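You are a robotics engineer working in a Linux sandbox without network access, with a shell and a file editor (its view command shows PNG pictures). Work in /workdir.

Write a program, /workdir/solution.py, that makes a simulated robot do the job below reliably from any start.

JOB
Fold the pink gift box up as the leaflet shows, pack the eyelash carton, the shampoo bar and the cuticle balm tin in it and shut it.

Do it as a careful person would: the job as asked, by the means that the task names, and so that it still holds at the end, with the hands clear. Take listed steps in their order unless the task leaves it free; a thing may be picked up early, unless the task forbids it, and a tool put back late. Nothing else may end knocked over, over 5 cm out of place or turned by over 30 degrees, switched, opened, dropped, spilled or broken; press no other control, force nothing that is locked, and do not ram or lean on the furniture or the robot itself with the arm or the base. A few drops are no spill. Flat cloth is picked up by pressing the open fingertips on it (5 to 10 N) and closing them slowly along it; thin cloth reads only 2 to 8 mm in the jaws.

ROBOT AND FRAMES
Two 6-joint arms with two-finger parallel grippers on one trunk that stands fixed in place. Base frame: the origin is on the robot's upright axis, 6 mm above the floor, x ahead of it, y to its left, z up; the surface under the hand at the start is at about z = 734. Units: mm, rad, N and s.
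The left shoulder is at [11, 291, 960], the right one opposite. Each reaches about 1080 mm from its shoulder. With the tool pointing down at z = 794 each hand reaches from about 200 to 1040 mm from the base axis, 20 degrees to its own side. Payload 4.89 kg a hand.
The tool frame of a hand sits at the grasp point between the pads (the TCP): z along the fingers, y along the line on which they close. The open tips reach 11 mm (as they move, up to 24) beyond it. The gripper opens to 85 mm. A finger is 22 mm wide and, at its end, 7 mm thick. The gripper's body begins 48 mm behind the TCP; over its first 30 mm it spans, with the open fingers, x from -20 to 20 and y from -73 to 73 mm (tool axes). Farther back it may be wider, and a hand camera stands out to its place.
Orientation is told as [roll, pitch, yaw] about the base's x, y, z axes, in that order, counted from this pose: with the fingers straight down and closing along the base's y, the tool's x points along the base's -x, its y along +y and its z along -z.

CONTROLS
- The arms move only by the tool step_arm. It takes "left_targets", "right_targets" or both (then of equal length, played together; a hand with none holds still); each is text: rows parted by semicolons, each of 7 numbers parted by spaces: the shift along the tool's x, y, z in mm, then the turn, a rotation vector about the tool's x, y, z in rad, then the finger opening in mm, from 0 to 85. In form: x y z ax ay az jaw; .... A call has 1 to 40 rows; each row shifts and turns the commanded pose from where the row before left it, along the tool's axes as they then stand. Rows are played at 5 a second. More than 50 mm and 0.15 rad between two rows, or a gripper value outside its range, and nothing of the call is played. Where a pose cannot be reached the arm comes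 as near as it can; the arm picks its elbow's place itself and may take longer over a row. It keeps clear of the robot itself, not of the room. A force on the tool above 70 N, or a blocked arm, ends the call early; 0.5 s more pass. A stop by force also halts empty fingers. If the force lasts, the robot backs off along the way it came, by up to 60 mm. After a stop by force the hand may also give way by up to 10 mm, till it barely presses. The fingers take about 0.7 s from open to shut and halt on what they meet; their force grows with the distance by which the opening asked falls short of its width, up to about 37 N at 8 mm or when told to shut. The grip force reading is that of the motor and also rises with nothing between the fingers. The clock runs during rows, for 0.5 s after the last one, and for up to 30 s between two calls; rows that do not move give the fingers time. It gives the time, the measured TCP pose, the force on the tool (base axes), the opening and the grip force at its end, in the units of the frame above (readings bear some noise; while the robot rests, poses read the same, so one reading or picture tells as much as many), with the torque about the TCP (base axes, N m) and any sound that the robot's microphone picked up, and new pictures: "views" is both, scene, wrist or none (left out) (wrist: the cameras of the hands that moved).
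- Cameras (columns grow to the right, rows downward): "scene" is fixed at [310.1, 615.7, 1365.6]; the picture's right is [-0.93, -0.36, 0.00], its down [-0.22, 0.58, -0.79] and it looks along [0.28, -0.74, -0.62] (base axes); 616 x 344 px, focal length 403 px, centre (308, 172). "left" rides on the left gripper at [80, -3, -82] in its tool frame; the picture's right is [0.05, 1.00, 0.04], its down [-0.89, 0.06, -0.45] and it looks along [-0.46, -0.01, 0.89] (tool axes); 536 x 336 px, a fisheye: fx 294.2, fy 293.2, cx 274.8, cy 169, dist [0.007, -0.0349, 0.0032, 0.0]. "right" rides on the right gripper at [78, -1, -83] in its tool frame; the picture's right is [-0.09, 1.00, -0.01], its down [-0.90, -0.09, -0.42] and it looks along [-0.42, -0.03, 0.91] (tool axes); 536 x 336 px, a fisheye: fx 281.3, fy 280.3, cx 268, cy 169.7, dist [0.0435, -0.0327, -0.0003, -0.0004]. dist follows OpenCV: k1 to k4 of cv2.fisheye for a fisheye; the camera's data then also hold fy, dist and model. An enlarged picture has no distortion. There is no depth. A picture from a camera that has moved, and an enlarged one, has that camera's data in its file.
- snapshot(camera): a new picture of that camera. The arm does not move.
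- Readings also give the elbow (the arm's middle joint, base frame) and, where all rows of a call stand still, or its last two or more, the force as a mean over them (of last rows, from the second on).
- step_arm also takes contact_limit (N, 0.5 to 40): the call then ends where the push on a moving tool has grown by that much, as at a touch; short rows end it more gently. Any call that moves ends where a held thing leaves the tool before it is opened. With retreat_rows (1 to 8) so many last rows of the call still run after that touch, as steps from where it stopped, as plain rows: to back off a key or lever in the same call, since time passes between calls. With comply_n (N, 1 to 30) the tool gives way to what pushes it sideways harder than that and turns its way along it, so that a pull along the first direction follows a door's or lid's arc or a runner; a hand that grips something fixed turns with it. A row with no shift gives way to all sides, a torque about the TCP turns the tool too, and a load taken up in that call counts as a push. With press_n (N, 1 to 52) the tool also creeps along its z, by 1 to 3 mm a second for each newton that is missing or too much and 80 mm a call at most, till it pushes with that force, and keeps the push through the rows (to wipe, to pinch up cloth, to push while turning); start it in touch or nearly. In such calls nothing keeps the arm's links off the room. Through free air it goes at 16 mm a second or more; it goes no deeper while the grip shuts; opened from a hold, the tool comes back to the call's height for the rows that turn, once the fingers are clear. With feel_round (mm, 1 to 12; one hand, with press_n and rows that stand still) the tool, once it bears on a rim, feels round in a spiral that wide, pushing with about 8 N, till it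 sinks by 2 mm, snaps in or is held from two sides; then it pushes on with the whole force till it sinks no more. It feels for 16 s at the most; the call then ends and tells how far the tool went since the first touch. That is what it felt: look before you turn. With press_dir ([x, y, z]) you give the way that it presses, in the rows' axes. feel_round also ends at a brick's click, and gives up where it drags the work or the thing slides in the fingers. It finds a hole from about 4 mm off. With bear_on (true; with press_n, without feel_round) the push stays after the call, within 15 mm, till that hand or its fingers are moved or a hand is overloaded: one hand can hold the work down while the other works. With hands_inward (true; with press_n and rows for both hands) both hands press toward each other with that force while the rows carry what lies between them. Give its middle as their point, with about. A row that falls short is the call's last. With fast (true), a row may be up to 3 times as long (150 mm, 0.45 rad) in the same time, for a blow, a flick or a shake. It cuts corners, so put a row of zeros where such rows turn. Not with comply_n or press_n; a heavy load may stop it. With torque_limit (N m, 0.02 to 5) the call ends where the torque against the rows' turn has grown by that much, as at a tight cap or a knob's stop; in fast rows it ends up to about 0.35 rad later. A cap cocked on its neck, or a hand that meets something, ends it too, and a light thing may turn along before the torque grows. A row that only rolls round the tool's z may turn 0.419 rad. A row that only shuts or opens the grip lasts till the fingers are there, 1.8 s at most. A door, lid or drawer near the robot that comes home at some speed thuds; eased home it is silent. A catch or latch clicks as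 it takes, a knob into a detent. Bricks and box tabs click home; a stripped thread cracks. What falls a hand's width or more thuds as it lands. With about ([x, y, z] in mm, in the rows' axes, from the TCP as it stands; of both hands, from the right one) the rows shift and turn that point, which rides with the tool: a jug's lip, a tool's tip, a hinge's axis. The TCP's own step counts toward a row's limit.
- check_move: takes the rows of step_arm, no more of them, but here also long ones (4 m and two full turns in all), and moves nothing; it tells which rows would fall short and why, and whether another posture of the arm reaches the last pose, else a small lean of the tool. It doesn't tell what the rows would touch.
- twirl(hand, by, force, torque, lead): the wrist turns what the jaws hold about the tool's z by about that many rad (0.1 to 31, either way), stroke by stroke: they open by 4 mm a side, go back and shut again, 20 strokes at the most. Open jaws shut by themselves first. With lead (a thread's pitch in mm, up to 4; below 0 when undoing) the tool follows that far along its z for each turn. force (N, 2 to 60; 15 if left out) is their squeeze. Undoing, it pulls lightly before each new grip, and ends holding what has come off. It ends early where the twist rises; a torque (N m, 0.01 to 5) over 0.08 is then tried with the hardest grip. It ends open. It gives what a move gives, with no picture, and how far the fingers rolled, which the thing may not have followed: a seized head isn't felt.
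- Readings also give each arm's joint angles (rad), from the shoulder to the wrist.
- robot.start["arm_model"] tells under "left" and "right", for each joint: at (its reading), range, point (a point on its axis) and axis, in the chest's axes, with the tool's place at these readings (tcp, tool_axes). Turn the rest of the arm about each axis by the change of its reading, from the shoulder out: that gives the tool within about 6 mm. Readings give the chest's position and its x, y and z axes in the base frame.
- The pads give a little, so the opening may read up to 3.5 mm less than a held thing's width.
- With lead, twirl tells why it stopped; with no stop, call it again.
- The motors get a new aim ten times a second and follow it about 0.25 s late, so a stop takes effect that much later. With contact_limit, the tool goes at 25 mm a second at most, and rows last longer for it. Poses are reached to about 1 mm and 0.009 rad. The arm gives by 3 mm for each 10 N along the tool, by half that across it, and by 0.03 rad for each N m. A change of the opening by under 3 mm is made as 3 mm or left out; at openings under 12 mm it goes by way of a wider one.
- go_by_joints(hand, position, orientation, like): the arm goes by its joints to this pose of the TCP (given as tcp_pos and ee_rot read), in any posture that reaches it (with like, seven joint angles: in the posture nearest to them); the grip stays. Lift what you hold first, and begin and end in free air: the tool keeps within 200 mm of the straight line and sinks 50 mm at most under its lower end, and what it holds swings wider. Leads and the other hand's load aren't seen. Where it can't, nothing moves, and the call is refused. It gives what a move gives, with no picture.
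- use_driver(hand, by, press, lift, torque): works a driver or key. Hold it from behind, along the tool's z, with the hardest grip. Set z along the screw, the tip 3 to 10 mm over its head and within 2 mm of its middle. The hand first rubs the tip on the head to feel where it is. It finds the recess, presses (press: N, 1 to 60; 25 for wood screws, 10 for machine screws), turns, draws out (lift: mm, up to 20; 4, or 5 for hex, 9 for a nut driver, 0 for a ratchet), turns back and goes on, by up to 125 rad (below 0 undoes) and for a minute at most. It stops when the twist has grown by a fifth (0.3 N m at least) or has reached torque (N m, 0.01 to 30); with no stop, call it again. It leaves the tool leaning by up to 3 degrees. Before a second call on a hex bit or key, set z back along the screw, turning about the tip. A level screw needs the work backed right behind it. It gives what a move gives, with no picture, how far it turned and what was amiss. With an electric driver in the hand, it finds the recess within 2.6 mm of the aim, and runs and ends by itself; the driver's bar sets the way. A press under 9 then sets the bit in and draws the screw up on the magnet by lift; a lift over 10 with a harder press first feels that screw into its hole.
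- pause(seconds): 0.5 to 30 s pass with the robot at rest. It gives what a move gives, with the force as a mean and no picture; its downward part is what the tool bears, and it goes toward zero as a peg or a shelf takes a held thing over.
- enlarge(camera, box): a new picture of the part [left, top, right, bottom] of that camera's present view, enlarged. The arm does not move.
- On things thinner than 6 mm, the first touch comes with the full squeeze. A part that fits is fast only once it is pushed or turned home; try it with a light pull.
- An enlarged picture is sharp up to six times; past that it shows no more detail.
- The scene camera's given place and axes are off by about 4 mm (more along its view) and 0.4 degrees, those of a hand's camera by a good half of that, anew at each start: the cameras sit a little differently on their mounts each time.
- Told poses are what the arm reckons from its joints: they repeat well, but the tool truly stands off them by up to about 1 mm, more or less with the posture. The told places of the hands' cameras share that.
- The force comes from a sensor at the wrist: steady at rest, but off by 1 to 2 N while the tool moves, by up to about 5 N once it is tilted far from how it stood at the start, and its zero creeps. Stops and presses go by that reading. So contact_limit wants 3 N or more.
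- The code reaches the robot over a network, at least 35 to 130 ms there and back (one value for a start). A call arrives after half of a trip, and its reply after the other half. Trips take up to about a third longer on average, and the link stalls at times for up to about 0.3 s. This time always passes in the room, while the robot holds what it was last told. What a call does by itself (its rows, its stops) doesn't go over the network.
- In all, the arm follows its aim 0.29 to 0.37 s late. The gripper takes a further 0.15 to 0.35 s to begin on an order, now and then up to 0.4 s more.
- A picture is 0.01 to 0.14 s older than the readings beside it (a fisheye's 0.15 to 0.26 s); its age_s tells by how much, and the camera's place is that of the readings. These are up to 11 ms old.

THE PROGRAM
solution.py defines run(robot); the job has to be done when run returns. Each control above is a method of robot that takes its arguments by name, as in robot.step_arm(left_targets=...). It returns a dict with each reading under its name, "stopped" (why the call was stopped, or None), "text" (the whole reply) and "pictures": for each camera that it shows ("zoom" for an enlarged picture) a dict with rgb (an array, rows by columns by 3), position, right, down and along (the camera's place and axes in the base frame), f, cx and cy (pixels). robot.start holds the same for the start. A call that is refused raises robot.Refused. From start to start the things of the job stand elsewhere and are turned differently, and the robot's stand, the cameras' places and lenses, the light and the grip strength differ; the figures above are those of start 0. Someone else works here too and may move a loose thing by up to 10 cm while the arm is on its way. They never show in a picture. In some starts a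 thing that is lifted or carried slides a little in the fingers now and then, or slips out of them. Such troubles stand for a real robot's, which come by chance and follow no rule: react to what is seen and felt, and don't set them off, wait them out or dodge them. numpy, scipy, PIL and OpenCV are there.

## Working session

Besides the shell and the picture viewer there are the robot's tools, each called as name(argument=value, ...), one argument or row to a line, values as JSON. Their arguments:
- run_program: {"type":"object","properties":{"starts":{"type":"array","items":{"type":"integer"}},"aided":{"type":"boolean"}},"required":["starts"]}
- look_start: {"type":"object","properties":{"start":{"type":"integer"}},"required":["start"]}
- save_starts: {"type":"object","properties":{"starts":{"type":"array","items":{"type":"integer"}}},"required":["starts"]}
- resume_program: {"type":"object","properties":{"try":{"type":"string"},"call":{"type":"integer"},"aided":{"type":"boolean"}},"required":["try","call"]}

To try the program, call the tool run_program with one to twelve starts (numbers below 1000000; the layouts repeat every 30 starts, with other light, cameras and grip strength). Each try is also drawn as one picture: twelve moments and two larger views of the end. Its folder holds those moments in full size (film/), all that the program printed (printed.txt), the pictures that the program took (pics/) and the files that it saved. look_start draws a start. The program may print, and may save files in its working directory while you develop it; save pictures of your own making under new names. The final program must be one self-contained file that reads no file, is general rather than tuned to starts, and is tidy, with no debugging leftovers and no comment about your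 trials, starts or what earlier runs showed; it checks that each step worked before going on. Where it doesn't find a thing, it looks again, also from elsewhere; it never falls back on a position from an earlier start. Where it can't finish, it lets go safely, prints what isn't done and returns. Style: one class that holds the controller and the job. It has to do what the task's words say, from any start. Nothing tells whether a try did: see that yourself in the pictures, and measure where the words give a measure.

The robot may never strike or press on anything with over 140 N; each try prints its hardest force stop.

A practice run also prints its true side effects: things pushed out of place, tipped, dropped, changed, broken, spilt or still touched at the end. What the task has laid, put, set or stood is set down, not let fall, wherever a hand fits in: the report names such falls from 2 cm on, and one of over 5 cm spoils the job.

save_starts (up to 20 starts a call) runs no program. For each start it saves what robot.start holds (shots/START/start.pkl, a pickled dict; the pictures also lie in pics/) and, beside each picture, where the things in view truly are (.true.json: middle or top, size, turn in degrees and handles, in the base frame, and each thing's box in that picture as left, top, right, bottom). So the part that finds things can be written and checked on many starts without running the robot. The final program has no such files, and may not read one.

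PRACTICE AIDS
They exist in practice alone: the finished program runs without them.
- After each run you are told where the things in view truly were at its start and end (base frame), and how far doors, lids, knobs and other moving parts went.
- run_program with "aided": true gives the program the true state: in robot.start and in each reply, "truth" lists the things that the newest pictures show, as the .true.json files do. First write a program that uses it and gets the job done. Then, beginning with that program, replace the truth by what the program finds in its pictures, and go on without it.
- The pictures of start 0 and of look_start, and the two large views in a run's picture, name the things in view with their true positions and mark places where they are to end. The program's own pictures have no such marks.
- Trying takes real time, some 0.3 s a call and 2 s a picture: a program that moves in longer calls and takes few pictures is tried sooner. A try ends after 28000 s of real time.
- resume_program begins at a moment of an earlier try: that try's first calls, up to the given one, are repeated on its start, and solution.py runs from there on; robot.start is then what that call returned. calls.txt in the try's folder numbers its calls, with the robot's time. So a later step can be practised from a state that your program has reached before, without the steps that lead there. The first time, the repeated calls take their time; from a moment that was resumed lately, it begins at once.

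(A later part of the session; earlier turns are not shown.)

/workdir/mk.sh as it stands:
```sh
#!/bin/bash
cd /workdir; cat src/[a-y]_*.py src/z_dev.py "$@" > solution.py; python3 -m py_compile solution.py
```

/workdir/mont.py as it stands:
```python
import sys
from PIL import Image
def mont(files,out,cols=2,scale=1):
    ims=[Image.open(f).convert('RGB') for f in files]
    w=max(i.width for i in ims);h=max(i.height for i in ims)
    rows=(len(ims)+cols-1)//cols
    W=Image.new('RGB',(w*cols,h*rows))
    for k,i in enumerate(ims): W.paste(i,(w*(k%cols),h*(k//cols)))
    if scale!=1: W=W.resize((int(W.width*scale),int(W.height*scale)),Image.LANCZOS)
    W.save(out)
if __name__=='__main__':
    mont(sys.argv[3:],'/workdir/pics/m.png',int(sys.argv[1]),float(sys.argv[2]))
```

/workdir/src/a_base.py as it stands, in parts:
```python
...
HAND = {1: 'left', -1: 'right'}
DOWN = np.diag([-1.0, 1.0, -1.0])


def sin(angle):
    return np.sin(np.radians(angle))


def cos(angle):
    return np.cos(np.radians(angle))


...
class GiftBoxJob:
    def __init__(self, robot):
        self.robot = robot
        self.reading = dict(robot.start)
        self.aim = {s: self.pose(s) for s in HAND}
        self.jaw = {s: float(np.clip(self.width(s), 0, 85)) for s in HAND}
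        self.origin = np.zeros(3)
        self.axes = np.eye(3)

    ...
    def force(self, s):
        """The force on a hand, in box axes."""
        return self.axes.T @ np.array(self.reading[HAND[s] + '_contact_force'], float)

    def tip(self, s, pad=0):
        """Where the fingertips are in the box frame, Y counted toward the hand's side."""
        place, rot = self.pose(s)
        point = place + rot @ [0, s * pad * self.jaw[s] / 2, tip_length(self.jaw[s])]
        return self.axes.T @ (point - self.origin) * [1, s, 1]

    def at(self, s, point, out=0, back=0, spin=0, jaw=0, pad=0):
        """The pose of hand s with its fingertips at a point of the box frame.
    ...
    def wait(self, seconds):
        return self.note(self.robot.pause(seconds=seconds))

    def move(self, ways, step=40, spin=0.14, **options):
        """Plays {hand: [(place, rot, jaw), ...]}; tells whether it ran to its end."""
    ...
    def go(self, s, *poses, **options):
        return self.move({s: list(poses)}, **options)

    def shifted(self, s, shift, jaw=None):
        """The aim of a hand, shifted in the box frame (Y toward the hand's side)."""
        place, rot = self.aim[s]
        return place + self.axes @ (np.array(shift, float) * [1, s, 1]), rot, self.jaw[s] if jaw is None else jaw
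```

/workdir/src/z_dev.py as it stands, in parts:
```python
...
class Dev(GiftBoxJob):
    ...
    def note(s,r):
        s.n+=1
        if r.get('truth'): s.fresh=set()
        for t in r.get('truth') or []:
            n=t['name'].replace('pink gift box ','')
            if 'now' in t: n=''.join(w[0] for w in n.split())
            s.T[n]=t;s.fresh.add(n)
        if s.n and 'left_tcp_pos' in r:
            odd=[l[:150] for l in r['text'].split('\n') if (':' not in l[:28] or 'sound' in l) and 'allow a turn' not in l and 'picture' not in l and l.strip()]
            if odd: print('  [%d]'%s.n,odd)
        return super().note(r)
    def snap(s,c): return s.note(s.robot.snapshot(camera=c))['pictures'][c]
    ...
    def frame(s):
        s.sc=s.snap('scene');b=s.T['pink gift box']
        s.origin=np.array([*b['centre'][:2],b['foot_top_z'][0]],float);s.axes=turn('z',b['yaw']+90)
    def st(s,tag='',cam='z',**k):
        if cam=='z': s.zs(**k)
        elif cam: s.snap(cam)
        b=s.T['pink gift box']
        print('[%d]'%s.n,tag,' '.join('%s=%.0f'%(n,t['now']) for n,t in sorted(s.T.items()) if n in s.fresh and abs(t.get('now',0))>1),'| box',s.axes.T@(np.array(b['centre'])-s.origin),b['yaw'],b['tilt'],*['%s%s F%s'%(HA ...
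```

run_program(
  starts=[10],
  aided=true,
)

```text
start 10: the program ran to its end; ended at 34 s after 34 calls; force stops 0; side effects: gift box is still touched; gift box left dust is still touched; picture: runs/014_start10/film.png
truly, at the start (base frame, mm): pink gift box middle [668.0, 1.0, 742.0], turned -84.0 degrees; eyelash carton middle [547.0, -307.0, 754.0], turned -86.0 degrees; pink gift box inside top [672.0, 2.0, 743.0], turned -84.0 degrees; shampoo bar middle [642.0, -318.0, 756.0], turned -88.0 degrees; cuticle balm tin middle [708.0, -327.0, 756.0], turned 59.0 degrees; gift goods board middle [640.0, -314.0, 744.0], turned 95.0 degrees; pink gift box left wall top middle [653.0, 156.0, 742.0], turned to 0.0 degrees (shut 90.0, open 0.0); pink gift box left inner wall middle [650.0, 189.0, 742.0], turned to 0.0 degrees (shut 90.0, open 0.0); pink gift box left outer wall middle [656.0, 124.0, 742.0], turned to -0.0 degrees (shut 90.0, open 0.0); pink gift box left front ear middle [575.0, 106.0, 742.0], turned to -0.0 degrees (shut 90.0, open 0.0); pink gift box left back ear middle [739.0, 122.0, 742.0], turned to 0.0 degrees (shut 90.0, open 0.0); pink gift box left lid wing middle [823.0, 120.0, 742.0], turned to 0.0 degrees (shut 90.0, open 0.0); pink gift box front wall middle [585.0, -7.0, 742.0], turned to 0.0 degrees (shut 90.0, open 0.0); pink gift box right inner wall middle [686.0, -186.0, 742.0], turned to 0.0 degrees (shut 90.0, open 0.0); pink gift box back wall middle [751.0, 9.0, 742.0], turned to -0.0 degrees (shut 90.0, open 0.0); pink gift box right wall top middle [683.0, -154.0, 742.0], turned to 0.0 degrees (shut 90.0, open 0.0)
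truly, at the end (base frame, mm): pink gift box middle [667.0, 1.0, 742.0], turned -84.0 degrees; eyelash carton middle [547.0, -307.0, 754.0], turned -86.0 degrees; pink gift box inside top [671.0, 2.0, 743.0], turned -84.0 degrees; shampoo bar middle [642.0, -318.0, 756.0], turned -88.0 degrees; cuticle balm tin middle [708.0, -327.0, 756.0], turned 59.0 degrees; pink gift box left lid wing middle [791.0, 119.0, 814.0], turned to 3.0 degrees (shut 90.0, open 0.0); pink gift box right front ear middle [597.0, -120.0, 742.0], turned to 0.0 degrees (shut 90.0, open 0.0); pink gift box front wall middle [584.0, -8.0, 742.0], turned to 0.0 degrees (shut 90.0, open 0.0); pink gift box right outer wall middle [680.0, -121.0, 742.0], turned to 0.0 degrees (shut 90.0, open 0.0); pink gift box tuck flap middle [851.0, 21.0, 875.0], turned to 0.0 degrees (shut 90.0, open 0.0); pink gift box lid middle [803.0, 16.0, 813.0], turned to 21.4 degrees (shut 90.0, open 0.0); pink gift box right wall top middle [684.0, -154.0, 742.0], turned to -0.0 degrees (shut 90.0, open 0.0); pink gift box left back ear middle [732.0, 123.0, 756.0], turned to 0.0 degrees (shut 90.0, open 0.0); pink gift box right back ear middle [757.0, -103.0, 756.0], turned to 0.0 degrees (shut 90.0, open 0.0); pink gift box right inner wall middle [687.0, -186.0, 742.0], turned to -0.0 degrees (shut 90.0, open 0.0); pink gift box back wall middle [746.0, 10.0, 757.0], turned to 30.5 degrees (shut 90.0, open 0.0)
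truly, parts that move: pink gift box left wall top turns from 90 (shut) to 0 (open) degrees: 0 at the start, 0 to 0 on the way, 0 at the end; pink gift box left inner wall turns from 90 (shut) to 0 (open) degrees: 0 at the start, 0 to 0 on the way, 0 at the end; pink gift box left outer wall turns from 90 (shut) to 0 (open) degrees: -0 at the start, -0 to -0 on the way, -0 at the end; pink gift box left front ear turns from 90 (shut) to 0 (open) degrees: -0 at the start, -0 to -0 on the way, -0 at the end; pink gift box left back ear turns from 90 (shut) to 0 (open) degrees: 0 at the start, 0 to 0 on the way, 0 at the end; pink gift box left lid wing turns from 90 (shut) to 0 (open) degrees: 0 at the start, 0 to 3 on the way, 3 at the end; pink gift box front wall turns from 90 (shut) to 0 (open) degrees: 0 at the start, 0 to 0 on the way, 0 at the end; pink gift box right inner wall turns from 90 (shut) to 0 (open) degrees: 0 at the start, 0 to 0 on the way, -0 at the end
  [4] ["stopped in row 8 (left hand): the force on the tool changed by as much as was asked; the commanded pose now lies on the row's line, as far along as th"]
z -0.02923893828517532
[7] hold  | box [0. 0. 2.] -84.0 0 l[194.2  90.1   3.3] F[-0.5  0.1  0.1] r[-35.4  50.3   9.8] F[-1.1  0.5 25.7]
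209.0 [1.7 0.4 3.2] [209.8  97.3   0.8]
207.5 [1.6 0.5 2.5] [208.1  97.1   0.8]
206.0 [ 2.  -0.3  3.6] [206.3  97.5   0.7]
204.5 [3.5 0.8 3.3] [205.6  97.5   0.8]
203.0 [5.9 0.5 3. ] [205.3  97.5   0.8]
201.5 [6.9 1.3 3. ] [204.2  98.1   0.6]
[16] a3 bw=2 l=1 | box [-1.   0.1  2. ] -84.0 0 l[179.3  92.1   9.2] F[ 6.5  2.6 -0.3] r[-35.9  50.4   9.7] F[-4.2  0.6 26.8]
[18] a6 bw=3 l=3 llw=2 | box [-1.   0.1  2. ] -84.0 0 l[178.4  92.   17.2] F[ 6.4  2.3 -0.4] r[-35.9  50.5   9.7] F[-4.3  0.8 27. ]
[20] a10 bw=6 l=5 llw=2 | box [-1.   0.1  2. ] -84.0 0 l[177.   92.   27.8] F[ 6.   4.6 -0.3] r[-35.9  50.5   9.7] F[-4.   0.4 26.8]
[22] a15 bw=9 l=8 llw=2 | box [-1.   0.1  2. ] -84.0 0 l[173.8  92.   40.6] F[6.7 2.7 0.2] r[-35.9  50.5   9.7] F[-4.2  0.4 26.9]
[24] a20 bw=12 l=11 llw=3 | box [-1.   0.1  2. ] -84.0 0 l[169.6  92.1  53.7] F[6.7 4.  0.1] r[-35.9  50.5   9.7] F[-4.5  0.1 26.7]
[26] a25 bw=15 l=14 llw=3 | box [-1.   0.1  2. ] -84.0 0 l[164.1  91.9  65.7] F[6.5 2.8 1.1] r[-35.9  50.5   9.7] F[-4.2  0.5 26.8]
[28] a30 bw=20 l=15 llw=3 | box [-1.   0.1  2. ] -84.0 0 l[158.5  91.9  76.8] F[6.3 4.  1. ] r[-35.9  50.5   9.7] F[-4.4  0.3 27. ]
[30] a35 bw=24 l=16 llw=3 | box [-1.   0.1  2. ] -84.0 0 l[151.1  92.   88.5] F[6.3 3.4 2.2] r[-35.9  50.5   9.7] F[-4.3  0.1 27.1]
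[32] a40 bw=28 l=17 llw=3 | box [-1.   0.1  2. ] -84.0 0 l[142.9  91.8  99.1] F[5.9 4.2 2.4] r[-35.9  50.5   9.7] F[-4.1  0.4 26.9]
[34] a45 bw=30 l=21 llw=3 | box [-1.   0.1  2. ] -84.0 0 l[133.2  92.1 108.6] F[5.2 3.6 2.6] r[-35.9  50.5   9.7] F[-4.2 -0.2 26.9]
```

```bash
cd /workdir && ls runs/014_start10/pics | tail -4; tail -3 runs/014_start10/calls.txt | cut -c1-200; cat > last.sh <<'EOF'
#!/bin/bash
# last.sh cols scale n [run] : montage of the last n pictures of the newest run
cd /workdir; r=${4:-$(ls -d runs/* | tail -1)}; python3 mont.py $1 $2 $(ls $r/pics/*.png | tail -$3)
EOF
chmod +x last.sh; ./last.sh 2 1 2
```

```text
037_zoom.json
037_zoom.png
039_zoom.json
039_zoom.png
32 31.8 s enlarge
33 33.5 s step_arm
34 33.6 s enlarge
```

View /workdir/pics/m.png

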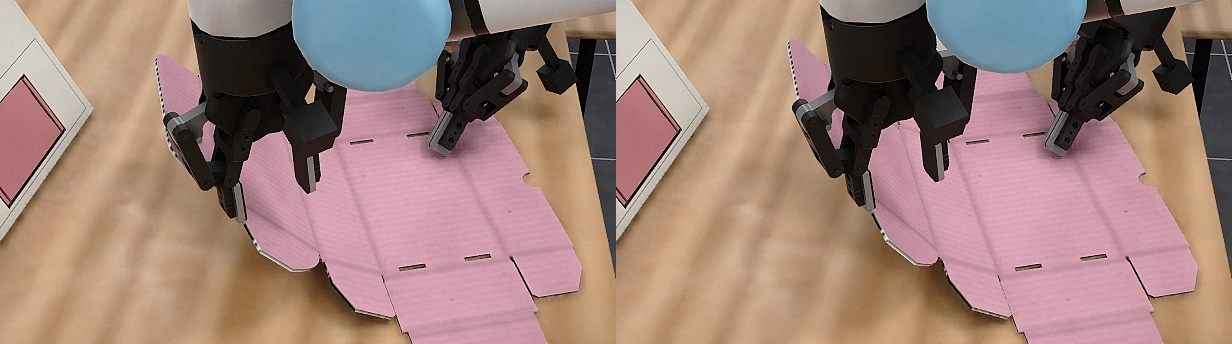

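```bash
cd /workdir
cat > src/c_fold.py <<'EOF'
    # ---- folding ----

    def hold(self, s, point, out, back, spin, depth=14):
        """Pins the box floor to the table with the shut fingers of hand s."""
        x, y = point
        rest = 2.8 + 4.7 * sin(out) + 11 * sin(abs(back))
        self.go(s, self.at(s, (x, y, rest + 12), out, back, spin))
        self.go(s, self.at(s, (x, y, rest - depth), out, back, spin), step=5)

    def feel_table(self, s, pose_at, pad):
        """The height at which the fingertip meets the table under pose_at(z)."""
        self.go(s, pose_at(10))
        self.go(s, pose_at(-8), step=2, contact_limit=4)
        return self.tip(s, pad)[2]

    def bear_on_edge(self, s, pose_at, outward, push):
        """Sets a pad against a flap's edge; gives how far past it pose_at(past) pushes that hard."""
        self.go(s, pose_at(-4))
        for past in np.arange(0, 16, 1.5):
            self.go(s, pose_at(past), step=3)
            if self.force(s) @ outward > push:
                break
        return past

    def fold_back_wall(self, s):
        def pose(x, z, late=0.0):
            return self.at(s, (x, 97, z), 15 * late, -5, -73 - 17 * late, 50, 1)

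        def arc(a):
            radius = 152.3 - np.interp(a, [12, 30, 60], [past, 0.65 * past, 0.5 * past])
            slide = np.interp(a, [50, 80], [0, 15])
            if a >= 90:
                radius, slide = radius - slide, 0
            return pose(54 + radius * cos(a), table + radius * sin(a) - slide, np.interp(a, [60, 100], [0, 1]))

        self.move({s: [pose(220, 120)], -s: [self.at(-s, (-35, 60, 120), 30, 35, -15)]})
        table = self.feel_table(s, lambda z: pose(216, z), 1) - 1
        self.hold(-s, (-35, 60), 30, 35, -15)
        past = self.bear_on_edge(s, lambda past: pose(206.3 - past, table), [1, 0, 0], 6)
        self.go(s, *map(arc, range(1, 31)));self.st('30')
        self.go(s, *map(arc, range(32, 61, 2)));self.st('60')
        self.go(s, *map(arc, range(63, 91, 3)));self.st('90')
        self.go(s, *map(arc, range(95, 141, 5)))
        self.wait(6);self.st('140')
        self.go(s, *map(arc, range(130, 59, -10)), pose(140, 130, 1), self.at(s, (140, 190, 130), 15, 0, -90))
        self.go(-s, self.shifted(-s, (0, 0, 40)));self.st('rel')

    def fold_front_wall(self, s):
        def pose(x, z):
            return self.at(s, (x, 25, z), 0, 5, -90, 50, -1)

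        def arc(a):
            return pose(-54 + past - 58.4 * cos(a) - 1.4 * sin(a), table + 58.4 * sin(a))

        def push(a):
            return self.at(s, (-65 - 48 * cos(a), 55, 2 + 48 * sin(a)), 25)

        self.move({s: [self.at(s, (-125, 190, 130), 0, 5, -90, 50), pose(-125, 60)],
                   -s: [self.at(-s, (25, 0, 30), 38, 5)]})
        table = self.feel_table(s, lambda z: pose(-122, z), -1) - 1
        self.hold(-s, (25, 0), 38, 5, 0)
        past = self.bear_on_edge(s, lambda past: pose(-112.4 + past, table), [-1, 0, 0], 13);self.st('past %s'%past)
        self.go(s, *map(arc, [*range(1, 20), *range(20, 46, 2)]));self.st('44')
        self.go(s, pose(-125, 45), pose(-125, 80), self.at(s, (-135, 55, 80), 25), self.at(s, (-135, 55, 7), 25), step=15)
        self.go(s, *map(push, range(10, 131, 10)), push(135), step=10)
        self.wait(6);self.st('135')
        self.go(s, *map(push, range(120, 49, -10)), self.at(s, (-110, 55, 40), 25));self.st('rel')

    def fold_ear(self, s, end):
        """Folds the back (end +1) or front (-1) ear on side s in, far enough for it to stay."""
        def pose(x, y, z=14, back=0):
            return self.at(s, (end * x, y, z), 45, back)

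        back = 15 * (end > 0)
        self.go(s, pose(90, 160, 25), pose(85, 126))
        self.go(s, pose(66, 126), pose(48, 122), pose(33, 111), pose(25, 96, back=back / 2), step=8);self.st('ear90')
        self.go(s, pose(24, 58, back=back), step=8)
        self.wait(6);self.st('ear150')
        self.go(s, pose(24, 110), pose(24, 160, 25), step=15);self.st('rel')

EOF
cat > t.py <<'EOF'
def run(robot):
    d=Dev(robot);d.frame();s=1
    d.fold_back_wall(s);d.frame()
    d.fold_front_wall(s);d.frame()
    d.go(s,d.at(s,(-110,170,40),45))
    d.fold_ear(s,1);d.fold_ear(s,-1)
EOF
./mk.sh t.py
```

```text
(no output)
```

run_program(
  starts=[10],
  aided=true,
)

```text
start 10: the program ran to its end; ended at 122 s after 65 calls; force stops 0; side effects: gift box is still touched; picture: runs/015_start10/film.png
truly, at the start (base frame, mm): pink gift box middle [668.0, 1.0, 742.0], turned -84.0 degrees; eyelash carton middle [547.0, -307.0, 754.0], turned -86.0 degrees; pink gift box inside top [672.0, 2.0, 743.0], turned -84.0 degrees; shampoo bar middle [642.0, -318.0, 756.0], turned -88.0 degrees; cuticle balm tin middle [708.0, -327.0, 756.0], turned 59.0 degrees; gift goods board middle [640.0, -314.0, 744.0], turned 95.0 degrees; pink gift box left wall top middle [653.0, 156.0, 742.0], turned to 0.0 degrees (shut 90.0, open 0.0); pink gift box left inner wall middle [650.0, 189.0, 742.0], turned to 0.0 degrees (shut 90.0, open 0.0); pink gift box left outer wall middle [656.0, 124.0, 742.0], turned to -0.0 degrees (shut 90.0, open 0.0); pink gift box left front ear middle [575.0, 106.0, 742.0], turned to -0.0 degrees (shut 90.0, open 0.0); pink gift box left back ear middle [739.0, 122.0, 742.0], turned to 0.0 degrees (shut 90.0, open 0.0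); pink gift box left lid wing middle [823.0, 120.0, 742.0], turned to 0.0 degrees (shut 90.0, open 0.0); pink gift box front wall middle [585.0, -7.0, 742.0], turned to 0.0 degrees (shut 90.0, open 0.0); pink gift box right inner wall middle [686.0, -186.0, 742.0], turned to 0.0 degrees (shut 90.0, open 0.0); pink gift box back wall middle [751.0, 9.0, 742.0], turned to -0.0 degrees (shut 90.0, open 0.0); pink gift box right wall top middle [683.0, -154.0, 742.0], turned to 0.0 degrees (shut 90.0, open 0.0)
truly, at the end (base frame, mm): pink gift box middle [671.0, 1.0, 742.0], turned -85.0 degrees; eyelash carton middle [547.0, -307.0, 754.0], turned -86.0 degrees; pink gift box inside top [675.0, 2.0, 743.0], turned -85.0 degrees; shampoo bar middle [642.0, -318.0, 756.0], turned -88.0 degrees; cuticle balm tin middle [708.0, -327.0, 756.0], turned 59.0 degrees; pink gift box left inner wall middle [654.0, 189.0, 742.0], turned to -0.0 degrees (shut 90.0, open 0.0); pink gift box left wall top middle [657.0, 157.0, 742.0], turned to -0.0 degrees (shut 90.0, open 0.0); pink gift box back wall middle [754.0, 9.0, 742.0], turned to 0.0 degrees (shut 90.0, open 0.0); pink gift box left outer wall middle [660.0, 124.0, 742.0], turned to 0.1 degrees (shut 90.0, open 0.0); pink gift box front wall middle [609.0, -4.0, 770.0], turned to 72.4 degrees (shut 90.0, open 0.0); pink gift box left front ear middle [623.0, 88.0, 776.0], turned to 87.9 degrees (shut 90.0, open 0.0); pink gift box right outer wall middle [682.0, -121.0, 742.0], turned to 0.1 degrees (shut 90.0, open 0.0); pink gift box right back ear middle [763.0, -104.0, 742.0], turned to 0.1 degrees (shut 90.0, open 0.0); pink gift box right front ear middle [619.0, -118.0, 769.0], turned to 0.0 degrees (shut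 90.0, open 0.0); pink gift box left back ear middle [743.0, 122.0, 742.0], turned to 0.0 degrees (shut 90.0, open 0.0); pink gift box right wall top middle [685.0, -154.0, 742.0], turned to -0.0 degrees (shut 90.0, open 0.0)
truly, parts that move: pink gift box left wall top turns from 90 (shut) to 0 (open) degrees: 0 at the start, 0 to 0 on the way, -0 at the end; pink gift box left inner wall turns from 90 (shut) to 0 (open) degrees: 0 at the start, 0 to 0 on the way, -0 at the end; pink gift box left outer wall turns from 90 (shut) to 0 (open) degrees: -0 at the start, -0 to 0.1 on the way, 0.1 at the end; pink gift box left front ear turns from 90 (shut) to 0 (open) degrees: -0 at the start, -0 to 149.9 on the way, 87.9 at the end; pink gift box left back ear turns from 90 (shut) to 0 (open) degrees: 0 at the start, 0 to 0 on the way, 0 at the end; pink gift box left lid wing turns from 90 (shut) to 0 (open) degrees: 0 at the start, 0 to 1.1 on the way, 1.1 at the end; pink gift box front wall turns from 90 (shut) to 0 (open) degrees: 0 at the start, 0 to 129.9 on the way, 72.4 at the end; pink gift box right inner wall turns from 90 (shut) to 0 (open) degrees: 0 at the start, 0 to 0 on the way, -0 at the end
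  [4] ["stopped in row 8 (left hand): the force on the tool changed by as much as was asked; the commanded pose now lies on the row's line, as far along as th"]
[13] 30 llw=1 tf=1 | box [-1.   0.1  2. ] -84.0 0 l[159.3  90.9  75.6] F[-0.3  0.4 -0.4] r[-35.3  59.8   9.8] F[-3.2  0.9 28.6]
[15] 60 llw=1 | box [-1.   0.1  2. ] -84.0 0 l[105.1  90.5 127. ] F[-0.1  0.4 -0.2] r[-35.2  59.8   9.8] F[-2.6  0.5 28.5]
[17] 90  | box [-1.   0.1  2. ] -84.0 0 l[ 29.1  96.7 137.6] F[1.  0.1 0.1] r[-35.2  59.8   9.8] F[-2.6  0.7 28.3]
[20] 140  | box [-1.   0.1  2. ] -84.0 0 l[-74.6  98.8  89. ] F[ 1.  -0.1  0.5] r[-35.   59.8   9.8] F[-2.4  1.1 28.6]
[23] rel llw=1 | box [-1.   0.1  2. ] -84.0 0 l[140.8 190.3 128.8] F[ 1.  -0.3  0.3] r[-35.3  59.4  37.5] F[0.8 0.9 1.1]
  [27] ["stopped in row 8 (left hand): the force on the tool changed by as much as was asked; the commanded pose now lies on the row's line, as far along as th"]
[39] past 10.5  | box [ 3.  -0.3  2. ] -85.0 0 l[-82.6  25.4   2.3] F[-13.7   0.9   3.2] r[27.6  0.7  5.1] F[ 1.7 -0.5 27.3]
[41] 44 fw=44 | box [ 4.  -0.4  2. ] -85.0 0 l[-65.4  25.5  43.1] F[-9.2  2.6  3. ] r[28.1  0.9  5.2] F[ 3.  -0.9 26.6]
[45] 135 fw=130 | box [ 4.  -0.4  2. ] -85.0 0 l[-32.5  54.9  38. ] F[ 0.  -0.8  3.7] r[28.2  0.8  5.1] F[ 2.6 -1.1 27.3]
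[47] rel fw=76 | box [ 4.  -0.4  2. ] -85.0 0 l[-111.2   55.2   40.5] F[ 2.4 -0.3  0.1] r[28.2  0.8  5.1] F[ 2.6 -1.2 27. ]
[52] ear90 fw=76 | box [0. 0. 2.] -85.0 0 l[23.9 96.1 14.8] F[ 4.4 -1.1 -0.1] r[24.1 -0.1  5.1] F[ 3.1 -0.6 26.8]
[55] ear150 fw=76 | box [0. 0. 2.] -85.0 0 l[23.1 57.5 14.3] F[ 4.4 -0.7  0.1] r[24.1 -0.1  5.1] F[ 1.9 -1.1 27.3]
[57] rel fw=76 | box [0. 0. 2.] -85.0 0 l[ 23.5 160.1  25.7] F[ 3.5 -1.5  0.3] r[24.1 -0.1  5.1] F[ 1.7 -1.4 27.4]
[60] ear90 fw=78 lfe=87 | box [0. 0. 2.] -85.0 0 l[-26.2  96.7  13.9] F[3.1 0.7 0. ] r[24.1 -0.1  5.1] F[ 1.9 -1.2 27.5]
[63] ear150 fw=73 lfe=150 | box [0. 0. 2.] -85.0 0 l[-24.8  58.2  14.4] F[ 4.2 -0.2 -0.2] r[23.9 -0.1  5.1] F[ 2.  -0.7 27.3]
[65] rel fw=72 lfe=88 | box [0. 0. 2.] -85.0 0 l[-25.1 160.2  25.2] F[ 3.4 -1.1 -0.5] r[23.9 -0.1  5.1] F[ 2.1 -1.2 27.4]
```

```bash
cd /workdir && python3 - <<'EOF'
import re
p='src/c_fold.py';t=open(p).read()
t=t.replace("""        for past in np.arange(0, 16, 1.5):
            self.go(s, pose_at(past), step=3)
            if self.force(s) @ outward > push:
                break
        return past""","""        zero, past = self.force(s) @ outward, 2
        for _ in range(7):
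            self.go(s, pose_at(past), step=3)
            missing = push - (self.force(s) @ outward - zero);print('   past %.1f miss %.1f zero %.1f'%(past,missing,zero))
            if missing < 0.7 or past > 15:
                break
            past += min(missing / 2.2, 3)
        return past""")
t=t.replace("[1, 0, 0], 6)","[1, 0, 0], 8)")
t=t.replace("*map(push, range(10, 131, 10)), push(135)","*map(push, range(10, 141, 10)), push(145)")
t=t.replace(";self.st('ear90')","")
open(p,'w').write(t)
p='src/z_dev.py';t=open(p).read()
t=t.replace("and 'picture' not in l","and 'picture' not in l and 'as much as was asked' not in l")
open(p,'w').write(t)
EOF
cat > t.py <<'EOF'
def run(robot):
    d=Dev(robot);d.frame();s=1
    d.fold_back_wall(s);d.frame()
    d.fold_front_wall(s);d.frame()
    d.go(s,d.at(s,(-110,170,40),45))
    d.fold_ear(s,1);d.fold_ear(s,-1)
    d.go(-s,d.shifted(-s,(0,0,20)))
    d.move({s:[d.at(s,(-10,160,90),45),d.at(s,(0,60,90),30)],-s:[d.at(-s,(0,60,90),38),d.at(-s,(0,170,90),45)]})
    d.st('end')
EOF
./mk.sh t.py
```

```text
(no output)
```

run_program(
  starts=[10],
  aided=true,
)

```text
start 10: the program ran to its end; ended at 123 s after 63 calls; force stops 0; side effects: none; picture: runs/016_start10/film.png
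truly, at the start (base frame, mm): pink gift box middle [668.0, 1.0, 742.0], turned -84.0 degrees; eyelash carton middle [547.0, -307.0, 754.0], turned -86.0 degrees; pink gift box inside top [672.0, 2.0, 743.0], turned -84.0 degrees; shampoo bar middle [642.0, -318.0, 756.0], turned -88.0 degrees; cuticle balm tin middle [708.0, -327.0, 756.0], turned 59.0 degrees; gift goods board middle [640.0, -314.0, 744.0], turned 95.0 degrees; pink gift box left wall top middle [653.0, 156.0, 742.0], turned to 0.0 degrees (shut 90.0, open 0.0); pink gift box left inner wall middle [650.0, 189.0, 742.0], turned to 0.0 degrees (shut 90.0, open 0.0); pink gift box left outer wall middle [656.0, 124.0, 742.0], turned to -0.0 degrees (shut 90.0, open 0.0); pink gift box left front ear middle [575.0, 106.0, 742.0], turned to -0.0 degrees (shut 90.0, open 0.0); pink gift box left back ear middle [739.0, 122.0, 742.0], turned to 0.0 degrees (shut 90.0, open 0.0); pink gift box left lid wing middle [823.0, 120.0, 742.0], turned to 0.0 degrees (shut 90.0, open 0.0); pink gift box front wall middle [585.0, -7.0, 742.0], turned to 0.0 degrees (shut 90.0, open 0.0); pink gift box right inner wall middle [686.0, -186.0, 742.0], turned to 0.0 degrees (shut 90.0, open 0.0); pink gift box back wall middle [751.0, 9.0, 742.0], turned to -0.0 degrees (shut 90.0, open 0.0); pink gift box right wall top middle [683.0, -154.0, 742.0], turned to 0.0 degrees (shut 90.0, open 0.0)
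truly, at the end (base frame, mm): pink gift box middle [670.0, 1.0, 742.0], turned -85.0 degrees; eyelash carton middle [547.0, -307.0, 754.0], turned -86.0 degrees; pink gift box inside top [674.0, 1.0, 743.0], turned -85.0 degrees; shampoo bar middle [642.0, -318.0, 756.0], turned -88.0 degrees; cuticle balm tin middle [708.0, -327.0, 756.0], turned 59.0 degrees; pink gift box left front ear middle [625.0, 88.0, 775.0], turned to 88.0 degrees (shut 90.0, open 0.0); pink gift box right inner wall middle [687.0, -187.0, 742.0], turned to -0.0 degrees (shut 90.0, open 0.0); pink gift box right wall top middle [684.0, -154.0, 742.0], turned to -0.0 degrees (shut 90.0, open 0.0); pink gift box left outer wall middle [660.0, 123.0, 742.0], turned to 0.0 degrees (shut 90.0, open 0.0); pink gift box right outer wall middle [681.0, -122.0, 742.0], turned to 0.0 degrees (shut 90.0, open 0.0); pink gift box right front ear middle [620.0, -118.0, 769.0], turned to -0.8 degrees (shut 90.0, open 0.0); pink gift box front wall middle [610.0, -4.0, 770.0], turned to 77.2 degrees (shut 90.0, open 0.0); pink gift box left wall top middle [657.0, 156.0, 742.0], turned to -0.0 degrees (shut 90.0, open 0.0); pink gift box left back ear middle [742.0, 121.0, 742.0], turned to 0.0 degrees (shut 90.0, open 0.0); pink gift box right back ear middle [762.0, -105.0, 742.0], turned to 0.1 degrees (shut 90.0, open 0.0); pink gift box back wall middle [754.0, 8.0, 742.0], turned to 0.0 degrees (shut 90.0, open 0.0)
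truly, parts that move: pink gift box left wall top turns from 90 (shut) to 0 (open) degrees: 0 at the start, 0 to 0 on the way, -0 at the end; pink gift box left inner wall turns from 90 (shut) to 0 (open) degrees: 0 at the start, 0 to 0 on the way, -0 at the end; pink gift box left outer wall turns from 90 (shut) to 0 (open) degrees: -0 at the start, -0 to 0.1 on the way, 0 at the end; pink gift box left front ear turns from 90 (shut) to 0 (open) degrees: -0 at the start, -7.3 to 150.2 on the way, 88 at the end; pink gift box left back ear turns from 90 (shut) to 0 (open) degrees: 0 at the start, 0 to 0 on the way, 0 at the end; pink gift box left lid wing turns from 90 (shut) to 0 (open) degrees: 0 at the start, 0 to 1 on the way, 1 at the end; pink gift box front wall turns from 90 (shut) to 0 (open) degrees: 0 at the start, 0 to 138.4 on the way, 77.2 at the end; pink gift box right inner wall turns from 90 (shut) to 0 (open) degrees: 0 at the start, 0 to 0 on the way, -0 at the end
   past 2.0 miss 3.1 zero -1.4
   past 3.4 miss 0.6 zero -1.4
[11] 30  | box [-1.   0.1  2. ] -84.0 0 l[160.3  89.7  76.1] F[-0.2  0.3 -0.5] r[-34.7  59.9   9.6] F[-2.2  1.1 28.8]
[13] 60  | box [-1.   0.1  2. ] -84.0 0 l[105.6  89.9 127.5] F[0.  0.3 0.2] r[-34.6  59.9   9.6] F[-2.1  1.3 29. ]
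[15] 90  | box [-1.   0.1  2. ] -84.0 0 l[ 29.   95.7 138.5] F[ 0.7  0.4 -0.1] r[-34.6  59.9   9.6] F[-1.8  0.5 28.5]
[18] 140  | box [-1.   0.1  2. ] -84.0 0 l[-74.3  97.9  89.5] F[1.  0.3 0.7] r[-34.5  59.9   9.6] F[-1.5  1.4 28.7]
[21] rel  | box [-1.   0.1  2. ] -84.0 0 l[140.4 189.9 128.4] F[ 0.8 -0.2  0.1] r[-34.9  59.3  36.9] F[1.  1.1 1.1]
   past 2.0 miss 10.1 zero 0.6
   past 5.0 miss 6.4 zero 0.6
   past 7.9 miss 2.8 zero 0.6
   past 9.2 miss 2.6 zero 0.6
   past 10.4 miss 0.9 zero 0.6
   past 10.8 miss 0.8 zero 0.6
   past 11.2 miss 0.9 zero 0.6
[36] past 11.543629482337655  | box [ 5.  -0.5  2. ] -85.0 0 l[-81.3  25.8   2.3] F[-12.8   2.9   3.3] r[27.8  1.   5.3] F[ 2.3 -1.9 26.8]
[38] 44 fw=44 | box [ 5.  -0.5  2. ] -85.0 0 l[-64.   25.9  43.3] F[-9.6  1.3  3.4] r[28.2  1.   5.3] F[ 3.5 -2.3 26.6]
[42] 135 fw=138 lfe=-7 rfe=-7 | box [ 5.  -0.5  2. ] -85.0 0 l[-26.8  54.7  32.7] F[-1.2 -1.1  7.1] r[28.1  1.   5.3] F[ 2.7 -1.9 26.7]
[44] rel fw=81 | box [ 5.  -0.5  2. ] -85.0 0 l[-110.3   55.2   40.1] F[ 2.5 -0.1  0.1] r[28.1  0.9  5.3] F[ 2.3 -1.8 27.1]
[51] ear150 fw=81 | box [0. 0. 2.] -85.0 0 l[23.6 59.5 14.9] F[ 4.3 -1.  -0.2] r[23.  -0.1  5.4] F[ 2.  -2.2 27.1]
[53] rel fw=81 | box [0. 0. 2.] -85.0 0 l[ 24.5 160.8  25.9] F[ 3.6 -1.4 -0.8] r[23.  -0.1  5.4] F[ 2.1 -1.7 27. ]
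[58] ear150 fw=78 lfe=150 | box [0. 0. 2.] -85.0 0 l[-24.2  58.8  14.3] F[ 4.  -0.1 -0.2] r[23.  -0.1  5.3] F[ 0.9 -3.3 27.6]
[60] rel fw=77 lfe=88 | box [0. 0. 2.] -85.0 0 l[-24.4 160.6  25.4] F[ 4.1 -1.4 -0.1] r[23.  -0.1  5.3] F[ 1.2 -2.3 27.4]
[63] end fw=77 lfe=88 | box [-2.   0.2  2. ] -85.0 0 l[-0.6 62.2 90.4] F[ 2.4 -0.1  0.2] r[  0.3 169.1  90. ] F[ 0.5 -0.5  0.5]
```

```bash
cd /workdir && cat > t.py <<'EOF'
def run(robot):
    d=Dev(robot);d.frame();s=1
    A=lambda n:d.T[n]['now']
    def wing(past,z,a=0,lean=5,jaw=50): return d.at(s,(54+152.3*cos(a)-past,97,z+152.3*sin(a)),0,-lean,-73,jaw,1)
    def side(past,z,a=0,lean=5,jaw=50): return d.at(s,(0,93.2+123.8*cos(a)-past,z+123.8*sin(a)),lean,0,0,jaw,1)
    ez={wing:lambda:1.4+59*sin(A('bw'))+93.3*sin(A('bw')+A('l'))+15*sin(A('llw')),side:lambda:1.4+59.1*sin(A('low'))+6.9*sin(A('low')+A('lwt'))+57.8*sin(A('low')+A('lwt')+A('liw'))}
    d.move({s:[wing(-10,120)],-s:[d.at(-s,(0,20,120),35,10,0)]})
    for f in(wing,side):
        for past,lean,jaw in((5,5,50),(7,5,50),(10,5,50),(7,2.7,85)):
            d.go(-s,d.at(-s,(0,20,20),35,10,0));d.frame()
            d.go(s,f(-10,30,0,lean,jaw))
            z=d.feel_table(s,lambda z:f(-10,z,0,lean,jaw),1)-.5
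            d.hold(-s,(0,20),35,10,0)
            d.go(s,f(-4,z,0,lean,jaw),f(past,z,0,lean,jaw),step=3);print(f.__name__,past,lean,'z %.1f'%z,d.tip(s,1),d.force(s));b=0
            for a in(3,8):
                d.go(s,*[f(past,z,q,lean,jaw) for q in range(b+1,a+1)]);b=a;d.snap('scene')
                print('    ',a,'tip-edge %.1f'%(d.tip(s,1)[2]-ez[f]()),d.force(s),[A(n) for n in(('bw','l','llw') if f is wing else('low','lwt','liw'))])
            d.go(s,f(-10,20,0,lean,jaw))
EOF
./mk.sh t.py
```

```text
(no output)
```

run_program(
  starts=[40],
  aided=true,
)

```text
start 40: the program ran to its end; ended at 127 s after 106 calls; force stops 0; side effects: gift box is still touched; picture: runs/017_start40/film.png
truly, at the start (base frame, mm): pink gift box middle [668.0, 1.0, 742.0], turned -84.0 degrees; eyelash carton middle [547.0, -306.0, 754.0], turned -86.0 degrees; pink gift box inside top [672.0, 2.0, 743.0], turned -84.0 degrees; shampoo bar middle [642.0, -318.0, 756.0], turned -88.0 degrees; cuticle balm tin middle [708.0, -327.0, 756.0], turned 59.0 degrees; gift goods board middle [640.0, -314.0, 744.0], turned 95.0 degrees; pink gift box left front ear middle [575.0, 107.0, 742.0], turned to -0.0 degrees (shut 90.0, open 0.0); pink gift box left wall top middle [653.0, 157.0, 742.0], turned to 0.0 degrees (shut 90.0, open 0.0); pink gift box left outer wall middle [656.0, 124.0, 742.0], turned to -0.0 degrees (shut 90.0, open 0.0); pink gift box left inner wall middle [649.0, 189.0, 742.0], turned to 0.0 degrees (shut 90.0, open 0.0); pink gift box left back ear middle [738.0, 123.0, 742.0], turned to 0.0 degrees (shut 90.0, open 0.0); pink gift box front wall middle [585.0, -7.0, 742.0], turned to 0.0 degrees (shut 90.0, open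 0.0); pink gift box right inner wall middle [686.0, -186.0, 742.0], turned to 0.0 degrees (shut 90.0, open 0.0); pink gift box back wall middle [751.0, 10.0, 742.0], turned to -0.0 degrees (shut 90.0, open 0.0); pink gift box right front ear middle [597.0, -120.0, 742.0], turned to -0.0 degrees (shut 90.0, open 0.0); pink gift box right wall top middle [683.0, -154.0, 742.0], turned to 0.0 degrees (shut 90.0, open 0.0)
truly, at the end (base frame, mm): pink gift box middle [664.0, -7.0, 742.0], turned -81.0 degrees; eyelash carton middle [547.0, -306.0, 754.0], turned -86.0 degrees; pink gift box inside top [668.0, -7.0, 743.0], turned -81.0 degrees; shampoo bar middle [642.0, -318.0, 756.0], turned -88.0 degrees; cuticle balm tin middle [708.0, -327.0, 756.0], turned 59.0 degrees; pink gift box left inner wall middle [635.0, 179.0, 743.0], turned to 0.7 degrees (shut 90.0, open 0.0); pink gift box left wall top middle [640.0, 147.0, 742.0], turned to 0.5 degrees (shut 90.0, open 0.0); pink gift box left outer wall middle [645.0, 114.0, 742.0], turned to -0.0 degrees (shut 90.0, open 0.0); pink gift box front wall middle [582.0, -20.0, 742.0], turned to 0.0 degrees (shut 90.0, open 0.0); pink gift box right outer wall middle [683.0, -129.0, 742.0], turned to 0.2 degrees (shut 90.0, open 0.0); pink gift box back wall middle [747.0, 6.0, 742.0], turned to 0.0 degrees (shut 90.0, open 0.0); pink gift box left front ear middle [565.0, 92.0, 742.0], turned to 0.0 degrees (shut 90.0, open 0.0); pink gift box right front ear middle [601.0, -132.0, 742.0], turned to 0.0 degrees (shut 90.0, open 0.0); pink gift box left back ear middle [728.0, 118.0, 742.0], turned to 0.0 degrees (shut 90.0, open 0.0); pink gift box right back ear middle [763.0, -107.0, 742.0], turned to 0.0 degrees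 (shut 90.0, open 0.0); pink gift box right wall top middle [688.0, -161.0, 742.0], turned to -0.0 degrees (shut 90.0, open 0.0)
truly, parts that move: pink gift box left front ear turns from 90 (shut) to 0 (open) degrees: -0 at the start, -0 to -0 on the way, 0 at the end; pink gift box left wall top turns from 90 (shut) to 0 (open) degrees: 0 at the start, 0 to 9.1 on the way, 0.5 at the end; pink gift box left outer wall turns from 90 (shut) to 0 (open) degrees: -0 at the start, -0 to 1 on the way, -0 at the end; pink gift box left inner wall turns from 90 (shut) to 0 (open) degrees: 0 at the start, 0 to 9.2 on the way, 0.7 at the end; pink gift box left back ear turns from 90 (shut) to 0 (open) degrees: 0 at the start, 0 to 0 on the way, 0 at the end; pink gift box front wall turns from 90 (shut) to 0 (open) degrees: 0 at the start, 0 to 0.1 on the way, 0 at the end; pink gift box right inner wall turns from 90 (shut) to 0 (open) degrees: 0 at the start, 0 to 0 on the way, -0 at the end; pink gift box back wall turns from 90 (shut) to 0 (open) degrees: -0 at the start, -0 to 5 on the way, 0 at the end
wing 5 5 z 0.3 [204.3  97.5   1.1] [ 8.8 -0.2  0.4]
     3 tip-edge -0.8 [ 6.7  1.  -0.4] [2.0, 2.1, 1.3]
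     8 tip-edge -0.7 [7.5 1.2 0.7] [5.0, 4.9, 1.9]
wing 7 5 z 0.2 [202.4  98.6   1.9] [11.4  1.4  0.1]
     3 tip-edge -1.3 [10.9  1.7  0.8] [2.0, 2.4, 2.0]
     8 tip-edge -0.8 [9.7 0.8 1. ] [4.8, 5.6, 2.4]
wing 10 5 z 0.3 [200.2  99.6   2. ] [12.7  3.1  0.8]
     3 tip-edge -1.3 [10.9  3.7  0.5] [1.9, 2.6, 2.1]
     8 tip-edge -1.4 [11.5  3.8  0.9] [4.7, 6.3, 3.7]
wing 7 2.7 z -0.4 [202.8  98.9   1.7] [12.4  1.8  0.5]
     3 tip-edge -1.2 [10.8  2.1  0. ] [2.0, 2.4, 1.5]
     8 tip-edge -1.2 [10.8  1.6  1. ] [4.8, 6.0, 2.5]
side 5 5 z 0.2 [ -0.1 215.2   0.4] [-0.   6.8  1.9]
     3 tip-edge -1.1 [0.1 8.5 0.7] [0.0, 2.8, 2.9]
     8 tip-edge -1.3 [0.6 5.6 0.3] [1.0, 7.2, 7.1]
side 7 5 z 0.1 [ -0.5 213.9   0.9] [-0.6 11.2  0.7]
     3 tip-edge -2.7 [-0.8 10.5  0.9] [-0.0, 3.8, 3.9]
     8 tip-edge -2.5 [-0.9  7.3  1.3] [-0.0, 9.1, 9.0]
side 10 5 z 0.1 [  0.  211.1   1.1] [ 0.1 11.9  0.6]
     3 tip-edge -1.9 [-1.6 10.5  1. ] [-0.0, 3.7, 3.9]
     8 tip-edge -2.1 [-0.8  7.1  1.2] [-0.0, 9.0, 9.2]
side 7 2.7 z -0.0 [ -0.1 214.1   0.2] [ 0.3 12.4  0.5]
     3 tip-edge -2.3 [ 1.1 11.4  0.8] [-0.0, 3.7, 3.8]
     8 tip-edge -2.7 [1.3 7.1 1.1] [-0.0, 8.6, 8.6]
```

```bash
cd /workdir
python3 - <<'EOF'
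p='src/c_fold.py';t=open(p).read()
a=t.index("    def bear_on_edge");b=t.index("    def fold_ear")
t=t[:a]+'''    def bear_on_edge(self, s, pose_at, outward, past, push):
        """Sets a pad against a flap's edge; gives how far past it pose_at(past) has to aim."""
        self.go(s, pose_at(-4), pose_at(past), step=3)
        for _ in range(3):
            missing = push - (self.force(s) - self.zero[s]) @ outward;print('   past %.1f miss %.1f'%(past,missing))
            if missing < 1:
                break
            past += min(missing / 1.5, 3)
            self.go(s, pose_at(past))
        return past

    def fold_back_wall(self, s):
        def edge(past, z, a=0):
            radius = 152.3 - 0.06 * a
            return self.at(s, (54 + radius * cos(a) - past, 97, z + radius * sin(a)), 0, -5, -73, 50, 1)

        def push(a):
            radius, below = np.interp(a, [70, 95], [151, 136]), np.interp(a, [70, 95], [15, 0])
            return self.at(s, (54 + radius * cos(a), 97, max(6, radius * sin(a) - below)), 15, -5, -90, 50, 1)

        self.move({s: [edge(-10, 120)], -s: [self.at(-s, (-20, 20, 120), 35, 20)]})
        table = self.feel_table(s, lambda z: edge(-10, z), 1)
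        self.hold(-s, (-35, 60), 30, 35, -15)
        past = self.bear_on_edge(s, lambda past: edge(past, table), [1, 0, 0], 6.5, 9.5)
        self.go(s, *(edge(past, table, a) for a in range(1, 41)));self.st('40')
        self.go(s, edge(-15, 90), edge(-15, 8), push(0), step=20);self.st('rel')
        self.go(s, *map(push, range(5, 61, 3)));self.st('60')
        self.go(s, *map(push, range(65, 141, 5)))
        self.wait(6);self.st('140')
        self.go(s, *map(push, range(130, 59, -10)), self.at(s, (140, 190, 130), 15, 0, -90))
        self.go(-s, self.shifted(-s, (0, 0, 40)));self.st('rel')

    def fold_front_wall(self, s):
        def edge(past, z, a=0):
            return self.at(s, (-54 - 58.4 * cos(a) - 1.4 * sin(a) + past, 25, z + 58.4 * sin(a)), 0, 5, -90, 50, -1)

        def push(a):
            return self.at(s, (-65 - 48 * cos(a), 55, 2 + 48 * sin(a)), 25)

        self.move({s: [self.at(s, (-125, 190, 130), 0, 5, -90, 50), edge(-10, 60)],
                   -s: [self.at(-s, (25, 0, 30), 38, 5)]})
        table = self.feel_table(s, lambda z: edge(-10, z), -1)
        self.hold(-s, (25, 0), 38, 5, 0, 17)
        past = self.bear_on_edge(s, lambda past: edge(past, table), [-1, 0, 0], 10, 13)
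        self.go(s, *(edge(past, table, a) for a in [*range(1, 20), *range(20, 50, 2)]));self.st('48')
        self.go(s, edge(-12, 45), edge(-12, 80), self.at(s, (-135, 55, 80), 25), self.at(s, (-135, 55, 7), 25), step=15)
        self.go(s, *map(push, range(10, 141, 10)), push(145), step=10)
        self.wait(6);self.st('145')
        self.go(s, *map(push, range(120, 49, -10)), self.at(s, (-110, 55, 40), 25));self.st('rel')

    def lift_side_edge(self, s):
        def edge(past, z, a=0):
            return self.at(s, (0, 155.7 + 61.3 * cos(a) - past, z + 61.3 * sin(a)), 5, 0, 0, 50, 1)

        self.go(s, edge(-10, 60))
        table = self.feel_table(s, lambda z: edge(-10, z), 1)
        self.hold(-s, *HOLD)
        past = self.bear_on_edge(s, lambda past: edge(past, table), [0, s, 0], 7, 10)
        self.go(s, *(edge(past, table, a) for a in [*range(1, 10), *range(10, 62, 2)]));self.st('60')
        self.go(s, edge(-15, 55), step=15);self.st('rel')

'''+t[b:]
t=t.replace("""        self.go(s, pose_at(10))
        self.go(s, pose_at(-8), step=2, contact_limit=4)
        return self.tip(s, pad)[2]""","""        self.go(s, pose_at(10))
        self.zero[s] = self.force(s)
        self.go(s, pose_at(-8), step=2, contact_limit=4)
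        return self.tip(s, pad)[2] - 0.5""")
open(p,'w').write(t)
p='src/a_base.py';t=open(p).read()
t=t.replace("        self.origin = np.zeros(3)\n","        self.zero = {s: np.zeros(3) for s in HAND}\n        self.origin = np.zeros(3)\n").replace("DOWN = np.diag([-1.0, 1.0, -1.0])\n","DOWN = np.diag([-1.0, 1.0, -1.0])\nHOLD = ((3, 25), 28, 7, -90)\n")
open(p,'w').write(t)
p='src/c_fold.py';t=open(p).read()
t=t.replace("rest = 2.8 + 4.7 * sin(out) + 11 * sin(abs(back))","rest = 2.8 + np.abs(self.at(s, (0, 0, 0), out, back, spin)[1][2, :2]) @ [11, 4.7]")
open(p,'w').write(t)
EOF
cat > t.py <<'EOF'
def run(robot):
    d=Dev(robot);d.frame();s=1
    d.fold_back_wall(s);d.frame()
    if d.T['bw']['now']<50: return
    d.fold_front_wall(s);d.frame()
    d.go(s,d.at(s,(-110,170,40),45))
    d.fold_ear(s,1);d.fold_ear(s,-1)
    H=lambda h,z:d.at(h,(*HOLD[0],z),*HOLD[1:])
    d.go(-s,d.shifted(-s,(0,0,25)),d.at(-s,(0,10,30),30,7),H(-s,30));d.frame()
    d.lift_side_edge(s)
    d.go(-s,H(-s,30));d.st('pre swap')
    d.move({s:[d.at(s,(0,200,110),28,7,-90),d.at(s,(-10,60,110),28,7,-90),H(s,30)],-s:[d.at(-s,(-10,60,110),28,7,-90),d.at(-s,(0,200,110),28,7,-90),d.at(-s,(0,190,60),45)]})
    d.frame();s=-s
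    d.hold(-s,*HOLD)
    d.fold_ear(s,1);d.fold_ear(s,-1)
    d.go(-s,H(-s,20));d.frame()
    d.lift_side_edge(s)
    d.go(-s,H(-s,20));d.st('end')
EOF
./mk.sh t.py
```

```text
(no output)
```

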